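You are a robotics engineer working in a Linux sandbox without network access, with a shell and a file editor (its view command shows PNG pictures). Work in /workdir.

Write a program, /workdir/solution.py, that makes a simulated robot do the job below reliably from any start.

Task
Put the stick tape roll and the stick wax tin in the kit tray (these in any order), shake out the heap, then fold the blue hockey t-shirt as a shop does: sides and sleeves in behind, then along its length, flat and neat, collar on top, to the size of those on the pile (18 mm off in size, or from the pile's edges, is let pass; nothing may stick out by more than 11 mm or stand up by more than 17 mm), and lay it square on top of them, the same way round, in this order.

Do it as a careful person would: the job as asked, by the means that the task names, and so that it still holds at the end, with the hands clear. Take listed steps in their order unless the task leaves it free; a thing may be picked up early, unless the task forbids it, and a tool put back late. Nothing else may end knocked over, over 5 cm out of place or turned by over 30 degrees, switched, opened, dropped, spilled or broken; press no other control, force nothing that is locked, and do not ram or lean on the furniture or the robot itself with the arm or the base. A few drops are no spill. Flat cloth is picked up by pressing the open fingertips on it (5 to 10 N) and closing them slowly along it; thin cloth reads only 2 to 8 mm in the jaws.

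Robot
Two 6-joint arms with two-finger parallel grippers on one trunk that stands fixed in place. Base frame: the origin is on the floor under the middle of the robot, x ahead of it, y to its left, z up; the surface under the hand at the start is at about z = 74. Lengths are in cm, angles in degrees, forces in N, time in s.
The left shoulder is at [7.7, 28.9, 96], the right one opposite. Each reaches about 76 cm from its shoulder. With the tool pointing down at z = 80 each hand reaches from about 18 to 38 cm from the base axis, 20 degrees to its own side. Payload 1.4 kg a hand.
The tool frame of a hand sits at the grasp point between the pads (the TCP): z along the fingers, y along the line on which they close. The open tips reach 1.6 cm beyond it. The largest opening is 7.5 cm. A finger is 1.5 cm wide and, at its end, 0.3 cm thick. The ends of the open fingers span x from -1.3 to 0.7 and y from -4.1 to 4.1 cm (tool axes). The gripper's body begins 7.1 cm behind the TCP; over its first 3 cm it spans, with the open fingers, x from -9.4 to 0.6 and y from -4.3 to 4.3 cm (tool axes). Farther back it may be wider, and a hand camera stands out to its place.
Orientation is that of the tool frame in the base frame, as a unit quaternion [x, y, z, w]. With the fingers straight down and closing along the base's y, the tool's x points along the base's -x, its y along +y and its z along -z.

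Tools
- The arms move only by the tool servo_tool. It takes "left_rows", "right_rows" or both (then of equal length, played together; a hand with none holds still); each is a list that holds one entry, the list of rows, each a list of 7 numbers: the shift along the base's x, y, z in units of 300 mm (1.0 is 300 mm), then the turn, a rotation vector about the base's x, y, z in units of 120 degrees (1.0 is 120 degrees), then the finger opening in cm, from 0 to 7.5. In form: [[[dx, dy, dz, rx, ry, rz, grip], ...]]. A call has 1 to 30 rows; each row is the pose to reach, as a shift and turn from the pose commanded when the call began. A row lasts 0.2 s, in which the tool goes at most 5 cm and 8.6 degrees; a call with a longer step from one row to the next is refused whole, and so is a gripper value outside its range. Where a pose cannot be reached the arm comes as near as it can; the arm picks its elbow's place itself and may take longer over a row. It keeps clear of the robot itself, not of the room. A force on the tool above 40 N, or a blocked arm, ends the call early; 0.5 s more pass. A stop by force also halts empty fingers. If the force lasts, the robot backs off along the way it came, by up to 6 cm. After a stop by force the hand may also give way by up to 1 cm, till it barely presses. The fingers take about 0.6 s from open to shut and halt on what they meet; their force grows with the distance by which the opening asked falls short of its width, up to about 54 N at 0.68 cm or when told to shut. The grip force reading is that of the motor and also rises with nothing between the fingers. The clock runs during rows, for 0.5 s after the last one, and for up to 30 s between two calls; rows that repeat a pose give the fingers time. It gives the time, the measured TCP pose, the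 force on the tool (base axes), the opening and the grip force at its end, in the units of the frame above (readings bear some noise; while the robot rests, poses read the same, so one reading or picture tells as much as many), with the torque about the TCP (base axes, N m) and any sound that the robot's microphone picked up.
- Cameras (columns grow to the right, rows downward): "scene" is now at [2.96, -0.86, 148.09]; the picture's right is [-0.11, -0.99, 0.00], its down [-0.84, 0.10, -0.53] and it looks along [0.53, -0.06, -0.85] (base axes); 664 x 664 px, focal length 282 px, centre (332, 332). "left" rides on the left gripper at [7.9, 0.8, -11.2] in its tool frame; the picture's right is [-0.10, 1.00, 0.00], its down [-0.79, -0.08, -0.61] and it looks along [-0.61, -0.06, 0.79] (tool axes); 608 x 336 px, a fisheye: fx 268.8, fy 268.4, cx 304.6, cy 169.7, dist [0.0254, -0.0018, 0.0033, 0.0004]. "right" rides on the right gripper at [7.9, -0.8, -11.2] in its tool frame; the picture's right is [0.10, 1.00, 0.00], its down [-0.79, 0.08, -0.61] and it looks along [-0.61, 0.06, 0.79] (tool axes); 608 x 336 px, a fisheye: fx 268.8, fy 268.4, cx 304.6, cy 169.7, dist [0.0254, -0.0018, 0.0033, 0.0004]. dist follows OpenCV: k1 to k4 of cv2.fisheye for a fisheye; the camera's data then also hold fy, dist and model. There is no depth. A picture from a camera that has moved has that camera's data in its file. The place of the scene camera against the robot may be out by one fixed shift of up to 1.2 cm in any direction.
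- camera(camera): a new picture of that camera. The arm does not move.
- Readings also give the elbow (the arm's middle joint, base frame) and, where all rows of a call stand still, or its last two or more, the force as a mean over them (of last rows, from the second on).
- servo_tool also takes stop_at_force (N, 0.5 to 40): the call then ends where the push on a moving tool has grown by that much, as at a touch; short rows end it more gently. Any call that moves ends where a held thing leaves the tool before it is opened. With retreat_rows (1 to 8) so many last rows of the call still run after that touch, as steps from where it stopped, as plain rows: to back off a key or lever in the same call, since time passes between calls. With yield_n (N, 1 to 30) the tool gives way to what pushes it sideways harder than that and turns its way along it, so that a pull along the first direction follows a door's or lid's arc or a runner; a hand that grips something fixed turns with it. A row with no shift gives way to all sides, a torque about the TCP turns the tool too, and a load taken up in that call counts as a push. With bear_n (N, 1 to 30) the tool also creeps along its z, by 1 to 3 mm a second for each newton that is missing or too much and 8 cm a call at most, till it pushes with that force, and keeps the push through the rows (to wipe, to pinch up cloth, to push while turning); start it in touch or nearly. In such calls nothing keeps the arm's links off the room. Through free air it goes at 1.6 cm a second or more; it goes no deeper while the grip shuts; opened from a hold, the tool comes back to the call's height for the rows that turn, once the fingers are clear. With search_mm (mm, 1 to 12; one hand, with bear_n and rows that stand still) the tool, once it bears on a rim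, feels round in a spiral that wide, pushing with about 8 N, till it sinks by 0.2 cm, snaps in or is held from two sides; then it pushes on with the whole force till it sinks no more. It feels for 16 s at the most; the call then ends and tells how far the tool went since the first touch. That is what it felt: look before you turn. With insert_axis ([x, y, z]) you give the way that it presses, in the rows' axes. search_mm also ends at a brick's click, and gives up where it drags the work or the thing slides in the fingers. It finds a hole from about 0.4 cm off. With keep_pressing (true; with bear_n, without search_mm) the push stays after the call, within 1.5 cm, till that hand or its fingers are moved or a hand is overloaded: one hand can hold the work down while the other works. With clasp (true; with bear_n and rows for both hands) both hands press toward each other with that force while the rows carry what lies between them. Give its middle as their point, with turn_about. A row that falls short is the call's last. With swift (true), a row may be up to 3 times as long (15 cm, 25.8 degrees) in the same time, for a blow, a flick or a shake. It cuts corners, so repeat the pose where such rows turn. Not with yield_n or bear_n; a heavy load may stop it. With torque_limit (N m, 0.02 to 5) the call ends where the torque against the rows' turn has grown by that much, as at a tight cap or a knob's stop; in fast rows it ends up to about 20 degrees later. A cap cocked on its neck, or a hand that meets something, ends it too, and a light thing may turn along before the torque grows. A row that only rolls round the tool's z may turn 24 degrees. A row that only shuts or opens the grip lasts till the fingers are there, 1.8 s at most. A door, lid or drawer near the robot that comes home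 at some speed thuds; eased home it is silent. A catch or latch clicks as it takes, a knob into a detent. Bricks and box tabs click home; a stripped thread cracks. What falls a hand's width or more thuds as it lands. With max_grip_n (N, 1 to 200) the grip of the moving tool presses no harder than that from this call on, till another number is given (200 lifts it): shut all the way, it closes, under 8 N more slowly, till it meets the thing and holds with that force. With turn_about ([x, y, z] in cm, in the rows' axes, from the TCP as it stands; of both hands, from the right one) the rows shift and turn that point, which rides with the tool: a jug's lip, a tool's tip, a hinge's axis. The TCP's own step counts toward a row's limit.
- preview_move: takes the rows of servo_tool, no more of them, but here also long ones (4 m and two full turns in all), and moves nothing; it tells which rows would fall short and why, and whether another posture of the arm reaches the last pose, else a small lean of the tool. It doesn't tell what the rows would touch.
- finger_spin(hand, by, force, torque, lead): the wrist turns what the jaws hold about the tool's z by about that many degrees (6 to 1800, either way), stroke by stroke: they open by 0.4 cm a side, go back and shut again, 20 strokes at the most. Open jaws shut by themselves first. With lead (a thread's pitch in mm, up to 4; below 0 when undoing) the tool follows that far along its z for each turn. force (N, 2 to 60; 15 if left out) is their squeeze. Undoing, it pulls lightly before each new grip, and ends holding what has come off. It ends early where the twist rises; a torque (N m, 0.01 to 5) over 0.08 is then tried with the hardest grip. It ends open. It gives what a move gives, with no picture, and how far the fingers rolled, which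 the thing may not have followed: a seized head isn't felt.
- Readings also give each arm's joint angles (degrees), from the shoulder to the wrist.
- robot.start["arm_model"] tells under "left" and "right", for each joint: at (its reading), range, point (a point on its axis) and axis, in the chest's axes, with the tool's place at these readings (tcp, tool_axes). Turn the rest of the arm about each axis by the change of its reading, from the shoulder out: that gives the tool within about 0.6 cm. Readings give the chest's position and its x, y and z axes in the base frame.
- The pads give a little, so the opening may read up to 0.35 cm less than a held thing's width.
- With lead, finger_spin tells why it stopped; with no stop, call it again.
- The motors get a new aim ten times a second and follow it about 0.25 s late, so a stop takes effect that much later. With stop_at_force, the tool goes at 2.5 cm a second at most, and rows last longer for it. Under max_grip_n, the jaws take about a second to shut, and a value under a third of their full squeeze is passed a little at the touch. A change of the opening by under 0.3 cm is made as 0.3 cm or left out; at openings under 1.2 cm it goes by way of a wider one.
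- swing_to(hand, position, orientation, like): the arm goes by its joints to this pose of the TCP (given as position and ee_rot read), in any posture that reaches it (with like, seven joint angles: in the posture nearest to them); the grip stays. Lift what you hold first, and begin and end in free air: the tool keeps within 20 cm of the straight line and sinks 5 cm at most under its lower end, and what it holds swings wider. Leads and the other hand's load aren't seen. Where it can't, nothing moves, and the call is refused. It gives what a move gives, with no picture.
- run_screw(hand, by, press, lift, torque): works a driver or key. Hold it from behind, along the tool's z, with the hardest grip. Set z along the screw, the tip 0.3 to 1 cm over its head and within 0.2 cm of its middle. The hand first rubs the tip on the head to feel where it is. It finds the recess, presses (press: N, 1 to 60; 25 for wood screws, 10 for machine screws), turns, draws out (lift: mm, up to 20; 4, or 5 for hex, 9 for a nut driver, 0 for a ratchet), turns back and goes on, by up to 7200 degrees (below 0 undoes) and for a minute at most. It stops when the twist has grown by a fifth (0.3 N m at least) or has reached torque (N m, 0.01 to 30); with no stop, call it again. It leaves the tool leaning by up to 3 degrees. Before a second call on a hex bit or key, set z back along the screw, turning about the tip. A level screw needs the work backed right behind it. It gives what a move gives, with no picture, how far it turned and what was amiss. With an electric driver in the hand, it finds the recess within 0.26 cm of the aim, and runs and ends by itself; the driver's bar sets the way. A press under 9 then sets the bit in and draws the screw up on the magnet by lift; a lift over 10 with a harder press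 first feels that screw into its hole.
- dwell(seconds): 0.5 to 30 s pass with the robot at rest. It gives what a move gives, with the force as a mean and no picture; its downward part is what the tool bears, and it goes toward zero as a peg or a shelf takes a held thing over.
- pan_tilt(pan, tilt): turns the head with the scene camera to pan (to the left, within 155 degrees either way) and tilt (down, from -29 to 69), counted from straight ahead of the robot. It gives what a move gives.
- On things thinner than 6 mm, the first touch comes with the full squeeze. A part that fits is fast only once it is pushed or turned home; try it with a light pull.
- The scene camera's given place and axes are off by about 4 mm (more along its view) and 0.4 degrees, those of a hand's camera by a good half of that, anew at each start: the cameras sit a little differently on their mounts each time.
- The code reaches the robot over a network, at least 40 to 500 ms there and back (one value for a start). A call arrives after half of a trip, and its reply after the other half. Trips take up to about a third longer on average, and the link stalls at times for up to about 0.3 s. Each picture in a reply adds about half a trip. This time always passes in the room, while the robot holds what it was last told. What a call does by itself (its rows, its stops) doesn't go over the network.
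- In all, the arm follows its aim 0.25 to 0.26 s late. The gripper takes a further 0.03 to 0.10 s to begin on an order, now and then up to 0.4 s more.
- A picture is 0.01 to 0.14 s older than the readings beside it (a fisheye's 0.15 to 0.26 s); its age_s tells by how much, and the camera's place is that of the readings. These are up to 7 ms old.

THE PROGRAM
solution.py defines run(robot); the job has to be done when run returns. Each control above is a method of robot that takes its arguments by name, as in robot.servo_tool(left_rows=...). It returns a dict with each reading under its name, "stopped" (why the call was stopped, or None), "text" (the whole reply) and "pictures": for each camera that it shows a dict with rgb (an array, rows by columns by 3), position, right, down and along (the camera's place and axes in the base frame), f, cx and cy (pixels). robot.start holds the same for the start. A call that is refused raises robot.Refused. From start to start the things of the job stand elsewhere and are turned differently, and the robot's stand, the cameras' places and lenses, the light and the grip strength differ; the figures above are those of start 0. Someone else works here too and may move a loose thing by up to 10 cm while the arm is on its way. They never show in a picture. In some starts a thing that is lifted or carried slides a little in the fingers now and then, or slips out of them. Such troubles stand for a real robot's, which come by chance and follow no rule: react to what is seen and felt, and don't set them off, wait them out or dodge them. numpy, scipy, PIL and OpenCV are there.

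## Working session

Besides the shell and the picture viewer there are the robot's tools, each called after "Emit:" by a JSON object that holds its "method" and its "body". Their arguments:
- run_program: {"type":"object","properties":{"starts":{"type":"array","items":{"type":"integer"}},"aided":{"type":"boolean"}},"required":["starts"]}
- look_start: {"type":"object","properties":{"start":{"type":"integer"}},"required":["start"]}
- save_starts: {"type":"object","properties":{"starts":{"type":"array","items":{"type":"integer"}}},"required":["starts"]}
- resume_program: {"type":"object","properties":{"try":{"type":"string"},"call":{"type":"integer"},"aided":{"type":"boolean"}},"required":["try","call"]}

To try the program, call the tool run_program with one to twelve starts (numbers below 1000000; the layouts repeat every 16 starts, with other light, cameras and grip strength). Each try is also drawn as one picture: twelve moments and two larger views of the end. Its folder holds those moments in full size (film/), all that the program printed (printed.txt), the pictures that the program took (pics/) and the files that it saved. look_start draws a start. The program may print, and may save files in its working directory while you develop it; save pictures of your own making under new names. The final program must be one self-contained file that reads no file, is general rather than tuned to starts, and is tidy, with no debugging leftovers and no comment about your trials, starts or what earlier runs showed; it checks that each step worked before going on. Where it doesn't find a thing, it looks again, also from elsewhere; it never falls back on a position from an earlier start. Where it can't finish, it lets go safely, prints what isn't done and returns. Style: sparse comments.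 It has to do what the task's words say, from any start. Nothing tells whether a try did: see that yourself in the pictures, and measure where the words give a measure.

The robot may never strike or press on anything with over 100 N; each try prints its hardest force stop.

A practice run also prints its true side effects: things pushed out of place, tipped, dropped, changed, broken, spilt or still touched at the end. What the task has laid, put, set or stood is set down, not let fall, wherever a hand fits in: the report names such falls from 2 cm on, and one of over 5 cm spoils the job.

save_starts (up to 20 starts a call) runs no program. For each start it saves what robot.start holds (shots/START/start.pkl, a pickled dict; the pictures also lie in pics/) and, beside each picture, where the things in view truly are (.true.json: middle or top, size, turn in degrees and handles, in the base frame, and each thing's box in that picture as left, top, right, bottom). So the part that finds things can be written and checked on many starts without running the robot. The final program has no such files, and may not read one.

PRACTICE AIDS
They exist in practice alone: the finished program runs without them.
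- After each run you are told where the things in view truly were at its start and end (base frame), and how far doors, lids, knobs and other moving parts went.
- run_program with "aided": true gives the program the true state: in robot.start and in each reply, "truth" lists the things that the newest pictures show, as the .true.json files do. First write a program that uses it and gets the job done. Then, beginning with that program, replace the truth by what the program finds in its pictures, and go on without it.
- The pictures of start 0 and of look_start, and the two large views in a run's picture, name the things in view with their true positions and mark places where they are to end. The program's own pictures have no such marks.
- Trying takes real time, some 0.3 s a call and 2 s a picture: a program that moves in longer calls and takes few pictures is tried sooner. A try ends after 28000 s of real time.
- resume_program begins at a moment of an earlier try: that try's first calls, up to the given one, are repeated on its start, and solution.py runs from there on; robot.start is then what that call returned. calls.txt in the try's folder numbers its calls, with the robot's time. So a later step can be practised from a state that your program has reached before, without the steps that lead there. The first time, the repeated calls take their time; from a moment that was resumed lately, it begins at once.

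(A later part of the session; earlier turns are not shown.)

```bash
cd /workdir/dev; cat moves.py tow.py
```

```text
# ---------------------------------------------------------------- handling cloth

HOVER = 2.8
TRUNK = 17.0
PITCHES = (0, 6, -6, 12, -12, 18, -18, 24, 29, 33, 37, 40, 43)


def can_stand(A, hand, p, R, spare=0.0):
    """Whether the fingertips can come down at p, and spare cm farther out."""
    at = xyz(p + A.offset[hand], TABLE) - TIP * R[:, 2]
    camera = at + R @ CAMERA
    if camera[0] < TRUNK or A.tray and camera[2] < TABLE + 7 and distance_to_box(A.tray, TRAY, camera) < 3.5:
        return False
    return all(margin(hand, at + d, R) >= 2.5 for d in (xyz(spare * dirv(radial(hand, at)), 0), HOVER * UP - [1.4, 0, 0]))


def stance(A, hand, points, yaw, slack=40):
    """Cost and tool axes for the fingertips to stand level at the points, closing across the line of yaw or nearly."""
    points, found = np.reshape(points, (-1, 2)), [(math.inf, None)]
    for off in range(-slack, slack + 1, 10):
        for facing in (yaw + off, yaw + off + 180):
            turned = abs(wrap(facing - radial(hand, points.mean(0))))
            for pitch, spare in ((pitch, spare) for spare in (2.0, 0.7) for pitch in PITCHES if turned < 112):
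                R = tool(facing, pitch)
                if all(can_stand(A, hand, p, R, spare) for p in points):
                    gap = min(gap_between(**{**A.cmd, hand: (xyz(p + A.offset[hand], TABLE) - TIP * R[:, 2], R)}) for p in points)
                    cost = abs(off) * min(1, 45 / slack) ** 2 + 0.8 * abs(pitch) + 0.1 * turned - 15 * spare + 20 * max(3 - gap, 0)
                    found.append((cost, R))
                    break
    return min(found, key=lambda f: f[0])


def pitch_of(R):
    return math.degrees(math.asin(R[:2, 2] @ dirv(yaw_of(R))))


def sight(A, hand, p, mask, height, trust, yoke=None):
    """Learns how far from the scene camera's places the hand finds the cloth, trusting the distance in part.

    Along the straight top of a shoulder, with yoke as the t-shirt's frame, only the seam tells the place."""
    view, s = A.close_up(hand), SIDE[hand]
    shift, misfit = shift_of_outline(view, mask, p, A.offset[hand], height + A.floor[hand])
    if yoke:
        along = dirv(yoke.yaw - s * 63)
        shift = shift + along * (along @ (A.offset[hand] - shift))
        seam = find_seam(view, Frame(yoke.o + shift, yoke.yaw), s, height + A.floor[hand])
        log('  seam', seam)  # DEV
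        shift = shift + along * (seam or 0)
    facing = dirv(yaw_of(A.cmd[hand][1]))
    log('  outline', hand, 'at', p, 'was', A.offset[hand], 'now', shift, 'misfit', misfit, 'pitch', pitch_of(A.cmd[hand][1]), 'yaw', heading(facing))  # DEV
    found = misfit < 0.9 and norm(shift) < 6
    if found:
        A.offset[hand] = shift + facing * (facing @ (A.offset[hand] - shift)) * (1 - trust)
    return found


def touch(A, hand, p, R, opening, mask=None, thick=0.3, force=6, tilt=0, yoke=None):
    """Sets the open fingertips on the cloth at p, the hand's camera correcting the place. Returns where they are."""
    if R is None:
        raise Trouble('the cloth is out of reach')
    base = PILE_TOP if A.pile and distance_to_box(A.pile, PILE, p) < 1 else 0.0
    over = xyz(p + A.offset[hand], TABLE + base + thick + HOVER) - TIP * R[:, 2]
    if norm(over - A.cmd[hand][0]) < 6:
        A.move(hand, over, R, opening, n=2)
    else:
        A.travel({hand: (over, R, opening)}, clear=TABLE + 10 + base + 2 * thick)
    if mask is not None and not sight(A, hand, p, mask, base + thick, np.interp(pitch_of(R), (10, 40), (1, 0.35)), yoke) and thick < 0.5:
        raise Trouble('the t-shirt is not where it was')
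    steeper = (tool(yaw_of(R), pitch) for pitch in np.arange(pitch_of(R), 47, 2))
    R = rot(xyz(dirv(yaw_of(R)), 0), tilt) @ next((R2 for R2 in steeper if can_stand(A, hand, p, R2, 1.2)), R)
    aim = xyz(p + A.offset[hand] - 1.8 * R[:2, 2], TABLE + base + A.floor[hand] + 0.6)
    low = A.tip(hand) + aim - A.felt_tip(hand) - TIP * R[:, 2]
    before = A.last[hand + '_ft_force'][2]
    for again in (False, True):
        rows = A.line(hand, A.cmd[hand][0] + (2.0 + thick) * UP) if again else []
        A.play({hand: rows + [(low + lift * UP, R, opening) for lift in (1.2 + thick, 0.6, 0)]})
        for _ in range(3):
            A.play({hand: [A.now(hand)] * 4}, bear_n=force)
            if A.last[hand + '_ft_force'][2] - before > 0.4 * force:
                break
        A.floor[hand] = float(np.clip(A.felt_tip(hand)[2] - TABLE - base - 0.2, -0.3, 1.2))
        if mask is None or thick > 1.3 or not sight(A, hand, p, mask, base + thick, 0.8, yoke):
            return p
        miss = p + A.offset[hand] - A.felt_tip(hand)[:2]
        state(A, hand, 'touch'); log('    miss', miss, 'along, across', Frame((0, 0), yaw_of(R)).local(miss))  # DEV
        if again or norm(miss) < 0.9:
            return p - miss
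        low = low + xyz(miss, 0)


def holds(A, hand):
    return A.grip[hand] == 0 and 0.03 < A.width(hand) < 2.5


def pinch(A, hand, p, yaw, inward, mask, opening=2.8, thick=0.3, least=0.15, slack=40, yoke=None):
    """Pinches the cloth at p; after a miss, farther in, wider and tilted. Returns the point that the inner finger took."""
    usual = A.offset[hand]
    for force, tilt, enough in ((6, 0, least), (8, 5, least), (8, -5, least / 2), (10, 0, 0)):
        R = stance(A, hand, p, yaw, slack)[1]
        taken = touch(A, hand, p, R, opening, mask, thick, force, tilt, yoke)
        at, R = A.cmd[hand]
        openings = [*np.arange(opening - 0.6, 1.25, -0.6), 0, 0]
        A.play({hand: [(at + 0.02 * (-1) ** i * UP, R, g) for i, g in enumerate(openings)]}, bear_n=force)
        state(A, hand, 'shut')  # DEV
        at = A.cmd[hand][0]
        for lift in (0.0, 0.5, 1.0):
            if A.width(hand) > 0.03 and (A.last[hand + '_grasp_force'] < 30 or A.width(hand) > 1.5):
                A.move(hand, at + lift * UP, grip=0, n=3)
                state(A, hand, 'wait')  # DEV
        state(A, hand, 'closed' if holds(A, hand) and A.width(hand) >= enough else f'MISS{tilt}')  # DEV
        if holds(A, hand) and A.width(hand) >= enough:
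            A.offset[hand] = (A.offset[hand] + usual) / 2
            return taken + R[:2, 1] * np.sign(R[:2, 1] @ inward) * opening / 2
        A.move(hand, grip=opening)
        p, opening = p + inward, min(opening + 0.4, 7.5)
    raise Trouble('the cloth does not come up in the fingers')


def make_way(A, hand, shift=(0, 0)):
    """Raises what the hand holds a little and leans the wrist out of the other arm's way."""
    p, R = A.cmd[hand]
    A.move(hand, *giving_way(hand, p + xyz(shift, 2.0), tool(yaw_of(R)), 28), n=3)


def check_hold(A, hands):
    if not all(holds(A, h) for h in hands):
        raise Trouble('the cloth has slipped from the fingers')


def carry(A, paths, step=3.5, **options):
    for _ in range(3):
        whole = A.glide(paths, step, **options)
        check_hold(A, paths)
        if whole or max(norm(A.felt_tip(h) - points[-1]) for h, (points, _) in paths.items()) < 3.5:
            return
        if 'force' in str(A.last['stopped']):
            break
        paths = {h: ([p for p in points if norm(p - points[-1]) <= norm(A.tip(h) - points[-1])], R) for h, (points, R) in paths.items()}
    raise Trouble('the move with the cloth was cut short')


def nudge(A, shifts, step=1.5):
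    carry(A, {h: ([A.tip(h) + shift], A.cmd[h][1]) for h, shift in shifts.items()}, step)


def to_height(A, hand, height):
    return UP * (TABLE + A.floor[hand] + height - A.felt_tip(hand)[2])


def let_go(A, onward, opening=2.5):
    """Opens, strokes on along the given shifts to uncurl the cloth's end, and lifts."""
    rows = {}
    for h, shift in onward.items():
        tip, R = A.tip(h), A.cmd[h][1]
        way = [tip + xyz(shift, 0) * k + UP * z for k, z in ((0.5, 0.1), (1, 0.4), (1.2, 3), (1.2, 7))]
        rows[h] = [(*A.cmd[h], opening)] + [(*tip_pose(h, p, R, 1.0), opening) for p in way]
    A.play(kept_apart(rows) if len(rows) == 2 else rows)


def set_down(A, hands, height=3.0):
    if hands:
        A.glide({h: ([A.tip(h) + UP * min(to_height(A, h, height)[2], -0.1)], A.cmd[h][1]) for h in hands})
        let_go(A, {h: (0, 0) for h in hands}, 4.0)


def slide(A, start, end):
    """Presses on the folded cloth at start and draws it over the table."""
    options = {h: stance(A, h, [start, *through([start, end], n=3)], heading(end - start), 30) for h in SIDE}
    hand = min(options, key=lambda h: options[h][0])
    touch(A, hand, start, options[hand][1], 7.0, force=4)
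    at, R = A.cmd[hand]
    A.play({hand: [(at + xyz(p - start, 0), R, 7.0) for p in through([start, end + 1.5 * unit(end - start)], 1.8)]}, bear_n=4)
    state(A, hand, 'slid'); log('    wanted', end + A.offset[hand])  # DEV
    A.play({hand: [(*tip_pose(hand, A.tip(hand) + z * UP, A.cmd[hand][1], 1.0), 7.0) for z in (2, 6)]})


# ---------------------------------------------------------------- onto the pile

STACKED = object()
GYRATION = 77.0


def towing_path(A, start, goal, trail):
    """The hand's places and headings that take the point trailing it from start to goal, each (point, heading)."""
    t = np.linspace(0, 1, 41)
    distance = norm(goal[0] - start[0])

    def roll(q):
        headings = np.interp(t, np.linspace(0, 1, 9), [start[1], *q[1:], goal[1]])
        steps = dirv((headings[1:] + headings[:-1]) / 2) * q[0] / 40
        points = start[0] + np.r_[[[0, 0]], np.cumsum(steps, 0)]
        return points + trail * dirv(headings), headings, points

    def residuals(q):
        hand, headings, points = roll(q)
        late = 1 + 2 * np.clip(1.5 - (1 - t[1:]) * distance / 16, 0, 1)
        return np.r_[2.5 * (points[-1] - goal[0]), 2 * beyond(stretch_to('right', hand), 70), 0.15 * (q[0] - distance),
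                     0.06 * late * np.diff(headings), beyond(min(A.edge + 8, start[0][0]), points[:, 0])]

    most = 2.2 * distance
    bearing = goal[1] + np.clip(wrap(heading(goal[0] - start[0]) - goal[1]), -most, most)
    guess = np.interp(np.arange(1, 8), (0, 3, 5, 8), (start[1], bearing, bearing, goal[1]))
    bounds = ([0] + 7 * [min(start[1], goal[1]) - 1 - most], [1.6 * distance + 5] + 7 * [max(start[1], goal[1]) + 1 + most])
    return roll(least_squares(residuals, [distance + 0.01, *guess], bounds=bounds, xtol=1e-3, ftol=1e-3).x)


def drape(A, points):
    return PILE_TOP * np.clip(1.15 - distance_to_box(A.pile, PILE, points) / 8, 0, 1)


def take_fold(A, view, F, held):
    """Pinches all layers at the point held of the packet's fold."""
    mask = view.cloth(1.2 + float(drape(A, F(*held))))
    pinch(A, 'right', F(*held), F.yaw + 90, -0.3 * dirv(F.yaw + heading(held)), mask, 4.6, 1.2, 0.3, slack=20)


def measure_packet(A, view, mask, F):
    A.park('right', angle=85)
    view = A.scene()
    A.pile = find_pile(view) or A.pile
    mask = view.packet()
    F, length, sides = oblong(GRID[mask], F.yaw)
    A.packet = (Frame(F(length / 2, 0), F.yaw), np.array([length, np.median(np.diff(sides))]))
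    facts(A, 'packet'); log('PACKET', F.o, F.yaw, A.packet[1], 'print', print_area(view, mask, 2.0), 'pile', A.pile.o, A.pile.yaw, '\n', sides.T)  # DEV
    return stack(A, view, mask, A.packet[0])


def stack(A, view, mask, F):
    """Tows the folded t-shirt by a corner at its fold, so that it swings round and comes to lie on the pile."""
    pile, size = A.pile, A.packet[1]
    goal = Frame(pile.o, pile.yaw + 1.6)
    held = (1.7, 3.0) - size / 2
    reach, slant = norm(held), heading(held)
    trail = reach + GYRATION / reach

    def trailing(P, lead=0.0):
        return P(*held) - trail * dirv(P.yaw + slant - lead), P.yaw + slant - lead

    def cost(back):
        P = Frame(F(-back, 0), F.yaw)
        hand, headings, _ = towing_path(A, trailing(P), trailing(goal, 1.0), trail)
        swept = [box_corners(Frame(p - reach * dirv(a), a - slant), size, [0]) for p, a in zip(hand[:20], headings)]
        hit = beyond(2.0, distance_to_box(A.tray, TRAY, np.concatenate(swept)).min()) if A.tray else 0
        return strain('right', P(*held), 0, P.yaw + slant) + 6 * hit + 0.2 * back + 6 * (back > 0) + crowding((A.tray, pile), P(*held), 8)

    back = min((0, *range(6, 40, 4)), key=cost) if abs(wrap(F.yaw - 180)) < 40 else 0
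    log('back', back, [round(cost(b)) for b in (0, *range(6, 40, 4))])  # DEV
    if back:
        A.packet = None
        slide(A, F(-2, 0), F(-2 - back, 0))
        return F
    take_fold(A, view, F, held)
    twist = wrap(yaw_of(A.cmd['right'][1]) - F.yaw - slant)

    def ground(points):
        return np.maximum(drape(A, points), A.felt_tip('right')[2] - TABLE - 1.2 - 0.4 * norm(points - F(*held)))

    for _ in range(10):
        hand, headings, points = towing_path(A, trailing(F), trailing(goal, 1.0), trail)
        left = np.r_[np.cumsum(norm(np.diff(hand, axis=0))[::-1])[::-1], 0]
        stop = next((d for d in (40, 27, 19, 13, 8, 4) if d < left[0] - 3), 0)
        n = max(int((left >= stop).sum()), 2)
        hand += A.tip('right')[:2] - hand[0]
        hand = base_of('right') + (hand - base_of('right')) * np.minimum(1, 71 / stretch_to('right', hand))[:, None]
        lift = np.clip(np.maximum((14 - distance_to_box(pile, PILE, hand)) / 9, (stretch_to('right', hand) - 56) / 10), 0, 1)
        z = TABLE + A.floor['right'] + 1.8 + lift * np.interp(left, (3, 14), (PILE_TOP, 5.5))
        way = through(np.c_[hand, z, headings / 20][:n], 3.0)
        A.play({'right': [(*tip_pose('right', p[:3], facing_within('right', p, 20 * p[3] + twist), 3), 0) for p in way]})
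        check_hold(A, ['right'])
        F = guess = Frame(points[n - 1] + (trail - reach) * dirv(headings[n - 1]), headings[n - 1] - slant)
        seen, cover = fit_packet(A.scene(), guess, size, ground)
        trust = (1.0 if stop > 30 else 0.65) * (cover > 0.6 and abs(seen.yaw - guess.yaw) < 35)
        F = Frame(guess.o + trust * (seen.o - guess.o), guess.yaw + trust * (seen.yaw - guess.yaw))
        A.packet = (F, size)
        facts(A, 'tow'); state(A, 'right', 'tow'); log('TOW', stop, 'guess', goal.local(guess.o), guess.yaw - goal.yaw, 'seen', goal.local(seen.o), seen.yaw - goal.yaw, 'cover', cover)  # DEV
        if not stop:
            break
    for _ in range(2):
        along, across = Frame(F.o, F.yaw + slant).local(goal.o)
        share = (trail - reach) / trail
        swing = (across * share + math.radians(goal.yaw - F.yaw) * trail * 0.35) / (share ** 2 + 0.35)
        shift = Frame((0, 0), F.yaw + slant)(np.clip(along, 0, 3.0), 0.8 * swing)
        if norm(shift) < 0.6 or cover < 0.6:
            break
        nudge(A, {'right': xyz(shift * min(1, 4 / norm(shift)), 0)})
        F, cover = fit_packet(A.scene(), F, size, ground)
        log('TRIM', shift, 'seen', goal.local(F.o), F.yaw - goal.yaw, 'cover', cover)  # DEV
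    let_go(A, {'right': (0, 0)}, 3.5)
    A.park('right', angle=85)
    return F


def check_stack(A, view, mask, F):
    corners = [box_corners(G, A.packet[1], [0]) for G in (F, Frame(A.pile.o, A.pile.yaw + 1.6))]
    error = np.abs(A.pile.local(corners[0]) - A.pile.local(corners[1])).max()
    facts(A, 'end'); log('END', A.pile.local(F.o), F.yaw - A.pile.yaw - 1.6, 'error', error)  # DEV
    r = radial('right', A.pile.o); side_view(A, A.pile.o, [r], 19, 4.0, 'pile'); side_view(A, A.pile.o, [r - 70, r - 60, r - 50, r - 40], 19, 4.0, 'pile2')  # DEV
    if error > 2.0:
        print(f'Not done: the t-shirt lies about {error:.0f} cm off the edges of the pile.')
    return STACKED
```

```bash
cd /workdir/dev; cat fold.py dbg.py; cat /tmp/s3.py /tmp/f4.py all.py show.py
```

```text
# ---------------------------------------------------------------- where to fold

HALF = np.array([9.15, 9.15])
HELD = np.array([(1.8, 15.2), (37.4, 23.9)])
LENGTH = 48.6
LEFT_AT_HEM, RIGHT_AT_HEM = ('left', 'right'), ('right', 'left')


def strain(hand, points, height=0.0, facing=None):
    """How awkward it is for the fingertips to be at the points."""
    points = np.reshape(points, (-1, 2))
    if facing is not None:
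        height -= 0.13 * beyond(abs(wrap(facing - radial(hand, points[0]), 180)), 15)
    far = stretch_to(hand, points)
    over = beyond(far, 58 + height)
    return float((over + 0.5 * over ** 2 + 4 * beyond(22 + 0.4 * np.clip(far - 44, 0, 16), points[:, 0])).sum())


def crowding(boxes, points, room):
    short = [beyond(room, distance_to_box(box, size, points).min()) for box, size in zip(boxes, (TRAY, PILE)) if box]
    return float(sum(3 * s + 1.5 * s ** 2 for s in short))


def hem_hold(A, G, s):
    """The point of the side seam nearest to the hem that lies on the table."""
    return G(1.8 + beyond(A.edge + 0.8, G(1.8, s * 16.1)[0]), s * 16.1)


def cuff_holds(G, s):
    """Points along the cuff, from the sleeve's tip back."""
    back = np.arange(9.0)
    return G(37.8 - 0.88 * back, s * (25.2 - 0.45 * back))


def side_cost(A, boxes, G, s, hands):
    """For taking up the side s of the t-shirt at G, with one hand at the hem corner and one at the cuff."""
    at_cuff, cuff = min(((strain(hands[1], p, 2.5) + 6 * i, p) for i, p in enumerate(cuff_holds(G, s)[::2])), key=lambda o: o[0])
    hem, camera = hem_hold(A, G, s), cuff - 12 * dirv(radial(hands[1], cuff))
    return (strain(hands[0], hem, np.interp(hem[0], (23, 30, 50), (-8, -5, 0))) + at_cuff
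            + 3 * beyond(G.local(hem)[0], 2.3) ** 1.5 + crowding(boxes, np.array([hem, cuff]), 5)
            + crowding(boxes, camera, 4) * (stretch_to(hands[1], cuff) > 57))


def turned_in_cost(G, s, hands):
    return sum(strain(h, G(a, s * (2 * half - b - 1.0)), 5) for h, (a, b), half in zip(hands, HELD, HALF))


def shoulder_pull(A, G):
    """How far the strip at G has to slide toward its hem for both hands to reach its shoulders, and at what cost."""
    def cost(pull):
        return (sum(strain(h, G(46.4 - pull, s * 9.5), -1, G.yaw - s * 32) for h, s in SIDE.items())
                + beyond(A.edge - 13, G(-pull, 0)[0]) ** 1.5 + 0.15 * pull + 2 * (pull > 0))

    pull = min(range(0, 31, 2), key=cost)
    return pull, cost(pull)


def rolling_place(A, G):
    """How far along its length the strip at G has to move for the last fold, and at what cost."""
    def cost(ahead):
        hands = sum(strain(h, G(ahead + 44, s * 8.3), 12 + 6 * math.sin(math.radians(G.yaw))) + strain(h, G(ahead + 5, s * 8.3), 2)
                    for h, s in SIDE.items())
        return hands + 0.6 * (beyond(A.edge + 0.5, G(ahead, np.array([-10, 10]))[:, 0]) ** 1.5).sum() + 0.03 * ahead

    ahead = min(range(-10, 30, 2), key=cost)
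    return ahead, cost(ahead)


def plan_second_side(A, F, boxes):
    """Cost and place for turning in the right side, once it is held, and for the fold after that."""
    def cost(G, drawn_by):
        rim = np.concatenate([G(np.arange(0, 52, 3.0), b) for b in (-10.4, 10.4)])
        return (turned_in_cost(G, -1, LEFT_AT_HEM) + shoulder_pull(A, G)[1] + rolling_place(A, G)[1] + crowding(boxes, rim, 2.5)
                + 0.5 * drawn_by + 5 * (drawn_by > 0))

    return min(((cost(G, d), G) for d in (0, 5, 10) for G in [Frame(F(0, -d), F.yaw)]), key=lambda o: o[0])


def plan_first_side(A, F, tray):
    """Cost, place and hands for drawing the open t-shirt by its left side to where all the folds are within reach."""
    boxes = (tray, A.pile)

    def cost(q, hands):
        G = Frame(q, q[2])
        rim = np.concatenate([G(np.arange(0, 52, 3.0), b) for b in (-10.4, 10.4)])
        moved = norm(G.o - F.o) + 0.4 * abs(G.yaw - F.yaw)
        return (strain(hands[1], G(37.4, 21.4), 15) + turned_in_cost(G, 1, hands) + side_cost(A, boxes, G, -1, LEFT_AT_HEM)
                + plan_second_side(A, G, boxes)[0] + crowding(boxes, rim, 2.5)
                + 0.1 * moved + 0.25 * abs(G.yaw - F.yaw) + 12 * (moved > 0) + 2 * beyond(G.o[0], F.o[0] + 0.2 * (G.o - F.o)[1]))

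    options = []
    for hands in (LEFT_AT_HEM, RIGHT_AT_HEM):
        start = min(((F.o[0], y, yaw) for y in range(-10, 9, 6) for yaw in (-10, 2)), key=lambda q: cost(q, hands))
        for q in (climb(lambda q: -cost(q, hands), start, (2, 3, 4), 3)[0], (*F.o, F.yaw)):
            options.append((cost(q, hands) + side_cost(A, boxes, F, 1, hands), Frame(q, q[2]), hands))
    return min(options, key=lambda o: o[0])


# ---------------------------------------------------------------- folding

def first_in_reach(A, hand, points, yaw, slack):
    return next((p for p in points if all(stance(A, hand, p + [d, 0], yaw, slack)[1] is not None for d in (-0.5, 0.5))), points[-1])


def take_side(A, F, mask, s, hands):
    """Returns the points of the t-shirt that the hands hold, as (a, distance from the middle line)."""
    H, S = fit_part(mask, F, (4, s * 18)), fit_part(mask, F, (34, s * 24))
    H = F if F(0, s * 18)[0] < A.edge else H
    log('  parts', H(0, s * 18) - F(0, s * 18), H.yaw - F.yaw, S(33, s * 24) - F(33, s * 24), S.yaw - F.yaw)  # DEV
    seam = hem_hold(A, H, s) + np.arange(9)[:, None] * H.u
    corner = first_in_reach(A, hands[0], seam, F.yaw + s * 25, 50)
    at_hem = pinch(A, hands[0], corner, F.yaw + s * 25, 0.2 * F.u - 0.8 * s * F.v, mask, slack=50)
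    make_way(A, hands[0], -s * F.v)
    cuff = first_in_reach(A, hands[1], cuff_holds(S, s), S.yaw + s * 10, 40)
    at_cuff = pinch(A, hands[1], cuff, S.yaw + s * 10, -0.4 * S.u - 0.5 * s * S.v, mask)
    return np.array([H.local(at_hem), S.local(at_cuff)]) * [1, s]


def draw_side(A, G, s, hands, held, heights):
    """Draws the t-shirt to G by the held side."""
    ends = {h: G(a, s * (b - 0.22 * z), z) + xyz(A.offset[h], 0) for h, (a, b), z in zip(hands, held, heights)}
    carry(A, {h: ([xyz(0.8 * A.tip(h) + 0.2 * end, end[2]), end], tool(G.yaw)) for h, end in ends.items()}, 2.0)
    facts(A, 'drawn', True)  # DEV


def turn_in(A, G, s, hands, held, aims):
    """Folds the held side over, the hands' cameras telling how wide the flap is."""
    paths = {}
    for h, (a, b), aim, short in zip(hands, held, aims, (3.4, 2.7)):
        first, crest = A.tip(h), 1.7 + 0.58 * (b - 9.8)
        end = G(a + 0.4, s * (2 * aim - b + short), 2.6 + A.floor[h]) + xyz(A.offset[h], 0)
        arch = [xyz(first + (end - first) * t, max(TABLE + A.floor[h] + crest * k, first[2] * (t < 0.6)))
                for t, k in ((0.1, 0.5), (0.28, 0.9), (0.5, 1), (0.78, 0.72))]
        paths[h] = ([*arch, end], facing_within(h, end, G.yaw - s * 22))
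    carry(A, paths, 3.0)
    for look in range(2):
        shifts = {}
        for h, (a, b), aim in zip(hands, held, aims):
            view, tip, z = A.close_up(h), A.felt_tip(h)[:2], 0.6 + A.floor[h]
            flap = middling(cloth_ends(view, tip + np.arange(-5, 4.1)[:, None] * G.u, s * G.v, z, b - 3))
            wide = 0.75 * (look == 0) if flap is None else b - 1.5 - flap - aim
            if h == hands[0]:
                hem = middling(cloth_ends(view, tip - s * np.arange(2.5, 6)[:, None] * G.v, -G.u, z - 0.3, a + 6))
                along = 0.0 if hem is None else np.clip(a + 0.4 - hem, -3, 3 * (G(0, s * 9)[0] > A.edge - 0.5))
            log('  flap', h, 'held', a, b, 'aim', aim, 'flap', flap, 'wide', wide, 'hem', hem, 'tip', A.felt_tip(h), 'floor', A.floor[h], 'pitch', pitch_of(A.cmd[h][1]))  # DEV
            shifts[h] = xyz(along * G.u - s * G.v * np.clip(1.8 * wide, -1.2, 6), 0) + to_height(A, h, 2.0)
        if look and max(map(norm, shifts.values())) < 1.0:
            break
        nudge(A, shifts)
    facts(A, 'held', True)  # DEV
    let_go(A, {h: -2.5 * s * G.v for h in SIDE})
    return G


def fold_first_side(A, view, mask, F):
    cost, G, hands = plan_first_side(A, F, A.tray)
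    log('place', G.o, G.yaw, hands, cost, 'without the tray', plan_first_side(A, F, None)[0])  # DEV
    if in_the_way(A.tray) and cost > plan_first_side(A, F, None)[0] + 8 and clear_tray(A):
        return F
    too_far = stretch_to(hands[1], cuff_holds(F, 1)[0]) > 66 and norm(G.o - F.o) > 5
    if too_far and clear_tray(A):
        return F
    held = take_side(A, F, mask, 1, hands)
    if too_far:
        G = Frame((max(A.edge, 24), -6), 0)
        draw_side(A, G, 1, hands, held, (2.0, 2.5))
        let_go(A, {h: 2.5 * G.v for h in SIDE})
        return G
    if norm(G.o - F.o) > 0:
        draw_side(A, G, 1, hands, held, (max(4.0, norm(held[0] - HALF_SHIRT[0]) + 1.5), 11.5))
    creased = np.clip((36.3 - hem_width(view, F)) / 2, 0, 1.4)
    return turn_in(A, G, 1, hands, held, HALF - 0.3 + creased)


def fold_line(view, F):
    """How far the cloth goes to the left at the hem and at the sleeves."""
    return [middling(cloth_ends(view, F(a, 0 * a), F.v, 0.8, 32)) for a in (np.arange(1.5, 12), np.arange(28.0, 44))]


def fold_second_side(A, view, mask, F):
    """Makes up for what the first fold is too wide or too narrow."""
    aims = HALF - [0.3, 0] + np.clip(HALF - fold_line(view, F), -2.4, 2.4)
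    log('   first', cloth_ends(view, F(np.arange(1.5, 48, 3), np.zeros(16)), F.v, 0.8, 22), aims)  # DEV
    G, held = plan_second_side(A, F, (A.tray, A.pile))[1], take_side(A, F, mask, -1, LEFT_AT_HEM)
    log('place 2', G.o, F.o)  # DEV
    if norm(G.o - F.o) > 0:
        draw_side(A, G, -1, LEFT_AT_HEM, held, (3.0, 5.0))
    return turn_in(A, G, -1, LEFT_AT_HEM, held, aims)


def fold_strip(A, view, mask, F):
    """Slides the strip within reach if it has to, or else folds it along its length."""
    pull = shoulder_pull(A, F)[0]
    log('pull', pull, rolling_place(A, F))  # DEV
    if pull:
        a = next((a for a in range(6 + pull // 3, 44) if F(a - pull, 0)[0] > max(A.edge + 2.5, 24)), 44)
        slide(A, F(a, 0), F(a - pull, 0))
        return F
    side_view(A, F(34, 0), [90, 80, 70, 60], 18, 1.5, 'strip')  # DEV
    points = GRID[mask]
    for h, s in SIDE.items():
        out = dirv(F.yaw + s * 58)
        corner = points[np.argsort(points @ out)[-6:]].mean(0)
        pinch(A, h, corner - 1.6 * out, F.yaw - s * 32, -0.6 * out, mask, 3.0, 0.9, slack=20)
    return roll_over(A, F)


def roll_over(A, F):
    """Draws the strip into place and rolls its upper half over the lower, low enough to keep the sleeves in."""
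    a, b = np.array([F.local(A.felt_tip(h) - xyz(A.offset[h], 0)) for h in SIDE]).T
    span, yaws = abs(b[0] - b[1]) / 2 - 0.2, {h: yaw_of(A.cmd[h][1]) for h in SIDE}

    def over(G, way, face=85):
        return {h: ([G(a, s * span, z + A.floor[h]) + xyz(A.offset[h], 0) for a, z in way],
                    facing_within(h, G(way[-1][0], s * span), yaws[h] + wrap(G.yaw - s * face - yaws[h], 180))) for h, s in SIDE.items()}

    draw = max(rolling_place(A, Frame(F(0, b.mean()), F.yaw))[0], 1)
    H = Frame(F(draw, b.mean()), F.yaw)
    carry(A, over(H, [(a.mean() - draw + 1, 3), (44, 8)], 32), 2.5)
    lower = A.scene().plan('blue', TABLE + 0.6) & drawn(H(np.array([4, 22, 22, 4]), np.array([-18, -18, 18, 18])))
    facts(A, 'ahead'); log('HEM', 'draw', draw, H.o, H.yaw, 'span', span, area(lower))  # DEV
    if area(lower) > 300:
        seen = oblong(GRID[lower], F.yaw)[0]
        log('HEM', seen.o, seen.yaw)  # DEV
        if abs(seen.yaw - F.yaw) < 14 and abs(H.local(seen.o)[1]) < 6:
            H = Frame(seen(-4, 0), seen.yaw)
    carry(A, over(H, [(35, 7.5), (24, 7.5)]), 3.5)
    carry(A, over(H, [(16, 8), (11, 7.5)]), 3.5)
    to_hem, to_side = {}, {}
    for h, s in SIDE.items():
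        view, tip, z = A.close_up(h), A.felt_tip(h)[:2], 0.6 + A.floor[h]
        hem = middling(cloth_ends(view, tip - s * np.arange(0.0, 4)[:, None] * H.v, -H.u, z, 17))
        to_hem[h] = H.local(tip - A.offset[h])[0] if hem is None else hem
        to_side[s] = middling(cloth_ends(view, tip - (to_hem[h] - np.arange(0.7, 3, 0.5))[:, None] * H.u, s * H.v, z, 6))
        log('  sights', h, hem, to_side[s], H.local(tip - A.offset[h]))  # DEV
    sideways = 0.0 if None in to_side.values() else np.clip((to_side[1] - to_side[-1]) / 2, -2.5, 2.5)
    ends = {h: A.tip(h) + xyz(H.u * (7.0 - to_hem[h]) + H.v * sideways, 0) for h in SIDE}
    carry(A, {h: ([end, end + to_height(A, h, 2.5)], A.cmd[h][1]) for h, end in ends.items()}, 1.5)
    facts(A, 'down', True)  # DEV
    let_go(A, {h: -6.0 * H.u - 1.5 * s * H.v for h, s in SIDE.items()})
    return Frame(H(24, 0), H.yaw + 180)


def smooth_collar(A, view, mask, F):
    """Strokes the collar's end forward where it has curled back over the print."""
    start, end = F(8, 0), F(24, 0)
    options = {h: stance(A, h, [start, F(21, 0)], F.yaw, 30) for h in SIDE}
    hand = min(options, key=lambda h: options[h][0])
    touch(A, hand, start, options[hand][1], 7.0, force=3)
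    A.move(hand, A.cmd[hand][0] + 4.5 * UP, n=3)
    low, stroke = A.tip(hand) + to_height(A, hand, 2.0), xyz(end - start, 0)
    A.glide({hand: ([low, low + stroke, low + stroke + 5 * UP], A.cmd[hand][1])}, 2.0)
    return F


import os, time, traceback
LOG = open('log.txt', 'a') if __name__ != 'lib' else None
T0 = time.time()
START = int(os.getcwd().split('start')[-1].split('_')[0]) if 'start' in os.getcwd() else 0


def log(*a):
    with np.printoptions(precision=1, suppress=True, linewidth=200):
        print(*[round(x, 2) if isinstance(x, float) else x for x in a], file=LOG, flush=True)


def state(A, hand, tag=''):
    r = A.last
    log(f"{tag:8s} t={r['clock']:.1f} real={time.time() - T0:.0f}", hand, 'tip', A.felt_tip(hand), 'cmd', A.tip(hand), 'F', r[hand + '_ft_force'], 'w', r[hand + '_width'], 'gf', r[hand + '_grasp_force'], r['stopped'] or '')


def keep(A, tag):
    import json
    from PIL import Image
    if not hasattr(A, 'pic'): return
    os.makedirs('tags', exist_ok=True)
    name = f"tags/{int(A.last['clock']):04d}_{tag}_{A.pic[0]}"
    Image.fromarray(A.pic[1]['rgb']).save(name + '.png')
    json.dump({k: (v.tolist() if isinstance(v, np.ndarray) else v) for k, v in A.pic[1].items() if k != 'rgb'}, open(name + '.json', 'w'), default=str)


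def side_view(A, centre, bearings, distance, height, tag):
    if not OPT.get('sides'): return
    for b in bearings:
        R = tool(b, 45); p = xyz(centre - distance * dirv(b), TABLE + height) - TIP * R[:, 2]
        if margin('right', p, R) > 3 and margin('right', p + 6 * UP, R) > 1 and (p + R @ CAMERA)[0] > 18:
            A.travel({'right': (p, R, 7.5)}, clear=TABLE + 13); A.last = A.robot.dwell(seconds=0.5); A.picture('right'); keep(A, tag)
            return True


def press_test(A, F):
    if not OPT.get('press'): return
    for a, b in OPT['press']:
        p = F(a, b); R = stance(A, 'right', p, F.yaw, 90)[1]
        if R is None: continue
        A.travel({'right': (xyz(p + A.offset['right'], TABLE + 9.5) - TIP * R[:, 2], R, 7.0)}, clear=TABLE + 12)
        A.move('right', A.cmd['right'][0] - 4.0 * UP, n=4, stop_at_force=10)
        A.play({'right': [A.now('right')] * 4}, bear_n=5); state(A, 'right', 'press')
        A.move('right', A.cmd['right'][0] + 7.0 * UP, n=3)
        facts(A, 'pressed', True)


def facts(A, tag='', shoot=False):
    if shoot:
        A.picture('scene')
    keep(A, tag)
    sh = [t for t in getattr(A, 'truth', None) or [] if 'blue' in t['name']]
    if sh:
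        pts = np.array(sh[0]['own_corners'] + [sh[0]['neck']])
        log('  PTS', tag, f"t={A.last['clock']:.0f}", ' '.join('%s(%.1f,%.1f,%.1f)' % (n, *p) for n, p in zip('hR hL sL sR nk'.split(), pts)), 'top', sh[0]['top_z'])


import pickle
RUN = int(os.getcwd().split('/')[-1][:3]) if os.getcwd().split('/')[-1][:3].isdigit() else 0


class TimeUp(BaseException):
    pass


class Counted:
    def __init__(self, robot, n=0):
        self.r, self.n, self.start, self.Refused = robot, n, robot.start, robot.Refused
        self.limit = OPT.get('real', 1e9)

    def __getattr__(self, name):
        def call(**k):
            if time.time() - T0 > self.limit and name == 'camera' and k['camera'] == 'scene':
                raise TimeUp()
            self.n += 1
            return getattr(self.r, name)(**k)
        return call


def mark(A, name, *args):
    d = {k: v for k, v in A.__dict__.items() if k not in ('robot', 'last', 'pic')}
    flat = lambda v: ('F', v.o, v.yaw) if hasattr(v, 'yaw') else v
    if d.get('packet'): d['packet'] = None
    pickle.dump(({k: flat(v) for k, v in d.items()}, [flat(v) for v in args]), open(f'mark_{A.robot.n}.pkl', 'wb'))
    log('MARK', name, A.robot.n)
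    return args[0] if args else None


def restore(robot, run, n):
    A = Arms(Counted(robot, n))
    d, args = pickle.load(open(f'/workdir/runs/{run}/mark_{n}.pkl', 'rb'))
    full = lambda v: Frame(*v[1:]) if isinstance(v, tuple) and isinstance(v[0], str) else v
    A.__dict__.update({k: full(v) for k, v in d.items()})
    return (A, *map(full, args))


COUNT = {}


def stop_here(A, step):
    COUNT[step.__name__] = COUNT.get(step.__name__, 0) + 1
    return A.last['clock'] > OPT.get('clock', 1e9) or step.__name__ == OPT.get('until') or COUNT.get('shake_out', 0) > OPT.get('shakes', 99) or COUNT.get('laid', 0) >= OPT.get('lays', 99)

import sys,re,os
os.environ['MODS']='lib vis things moves fold heap tow dbg main'
exec(open('/workdir/dev/all.py').read())
from util import *
OPT={}
log=lambda *a: print('   ',*[round(x,2) if isinstance(x,float) else x for x in a])
class A: pass
for f in sys.argv[1:]:
    pic=load(f); view=View(pic); A.edge,A.end=find_table(view); A.pile=find_pile(view); A.tray=None
    print(f); r=open_step(A,view,view.cloth(0.4),[]); print('   ->',r and r[0].__name__)
import sys
exec(open('/workdir/dev/all.py').read())
from util import *
import re
run=sys.argv[1]; ims=[];labs=[]
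for s in sys.argv[2:]:
    d=f'/workdir/runs/{run}_start{s}'
    txt=open(d+'/log.txt').read()
    m=re.findall(r'PACKET \[ *([-\d.]+) +([-\d.]+) *\] ([-\d.]+).*pile \[ *([-\d.]+) +([-\d.]+) *\] ([-\d.]+)',txt)
    if not m: continue
    x,y,yaw,px,py,pyaw=map(float,m[-1])
    looks=sorted(glob.glob(d+'/tags/*look_scene.png'))
    pk=sorted(glob.glob(d+'/tags/*packet_scene.png'))[-1]
    en=sorted(glob.glob(d+'/tags/*end_scene.png'))
    P=Frame(Frame((x,y),yaw)(12,0),yaw); Q=Frame((px,py),pyaw)
    def cut(f,Fr,z,half=19,res=0.14):
        p=load(f); v=View(p)
        a=np.arange(half,-half,-res); A_,B_=np.meshgrid(a,a,indexing='ij')
        pts=Fr(A_.ravel(),B_.ravel())
        uv=v.pixel(np.c_[pts,np.full(len(pts),z)])
        uv=np.array(uv[0] if isinstance(uv,tuple) else uv,np.float32).reshape(len(a),len(a),2)
        im=cv2.remap(p['rgb'],uv[...,0],uv[...,1],cv2.INTER_CUBIC)
        c=len(a)/2
        for k,col in ((0,(0,255,0)),(1.8,(255,255,0))):
            cv2.rectangle(im,(int(c-(10.2+k)/res),int(c-(11.7+k)/res)),(int(c+(10.2+k)/res),int(c+(11.7+k)/res)),col,1)
        return im
    ims+= [cut(pk,P,76.0), cut(pk,Q,77.5)]+[cut(f,Q,79.5) for f in en[-1:]]
    labs+=[f'{s} packet',f'{s} pile']+[f'{s} end' for f in en[-1:]]
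sheet(ims,6,'/workdir/v/a.png',labs)
import os,sys
sys.path.insert(0,'/workdir/dev')
from util import *
__name__='lib'
for _f in os.environ.get('MODS','lib vis dbg').split():
    exec(compile(open(f'/workdir/dev/{_f}.py').read(),_f+'.py','exec'))
def hand_pose(pic,side):
    """tool pose from the camera's"""
    s=1 if side=='left' else -1
    C=np.array([[-0.10*s,1,0],[-0.79,-0.08*s,-0.61],[-0.61,-0.06*s,0.79]]).T
    U,_,V=np.linalg.svd(C); C=U@V
    R=np.stack([pic['right'],pic['down'],pic['along']],1)@C.T
    return pic['position']-R@np.array([7.9,0.8*s,-11.2]),R
def truth0(i):
    return {t['name']:t for t in json.load(open(f'/workdir/shots/{i%16}/pics/000_scene.true.json'))['things']}
def plan_view(pic, z=TABLE, box=(10, 100, -105, 55), res=0.2):
    xs = np.arange(box[1], box[0], -res); ys = np.arange(box[3], box[2], -res)
    P = np.stack(np.broadcast_arrays(xs[:, None], ys[None, :], np.float64(z)), -1)
    V=View.__new__(View); V.pic=pic
    uv = V.pixel(P).astype(np.float32)
    return cv2.remap(pic['rgb'], uv[..., 0], uv[..., 1], cv2.INTER_CUBIC)
np.set_printoptions(precision=1,suppress=True,linewidth=180)
PARK={h:(xyz(base_of(h)+28*dirv(80*s),96),tool(80*s)) for h,s in SIDE.items()}
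def parked(i): return load(sorted(glob.glob(f'/workdir/runs/00[45]_start{i%16}/pics/*scene.png'))[-1])
import sys
exec(open('/workdir/dev/all.py').read())
from util import *
import os
cols=int(sys.argv[1]); ims=[];labs=[]
box=eval(os.environ.get('BOX','(15,85,-65,15)')); res=float(os.environ.get('RES',0.25)); skip=int(os.environ.get('SKIP',1)); only=os.environ.get('ONLY','')
w=int((box[3]-box[2])/res)
for d in sys.argv[2:]:
    fs=[f for f in sorted(glob.glob(d+'/pics/*.png')) if '/000_' not in f and only in f.split('/')[-1]][skip:] if os.path.isdir(d) else [d]
    if 'PICK' in os.environ: fs=[fs[i] for i in eval(os.environ['PICK']) if -len(fs)<=i<len(fs)]
    for f in fs:
        p=load(f)
        if 'scene' in f and 'RAW' in os.environ:
            x0,y0,x1,y1=eval(os.environ['RAW']); im=cv2.resize(p['rgb'][y0:y1,x0:x1],(w,w*(y1-y0)//(x1-x0)),interpolation=cv2.INTER_CUBIC)
        else:
            im=plan_view(p,z=float(os.environ.get('Z',74.3)),box=box,res=res) if 'scene' in f else cv2.resize(p['rgb'],(w,w*336//608),interpolation=cv2.INTER_AREA)
        ims.append(im); labs.append(f.split('start')[-1].split('/')[0]+' '+f.split('/')[-1][:-4])
    while os.path.isdir(d) and len(ims)%cols and 'FLOW' not in os.environ: ims.append(np.zeros((2,2,3),np.uint8)); labs.append('')
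sheet(ims,cols,'/workdir/v/a.png',labs)
```

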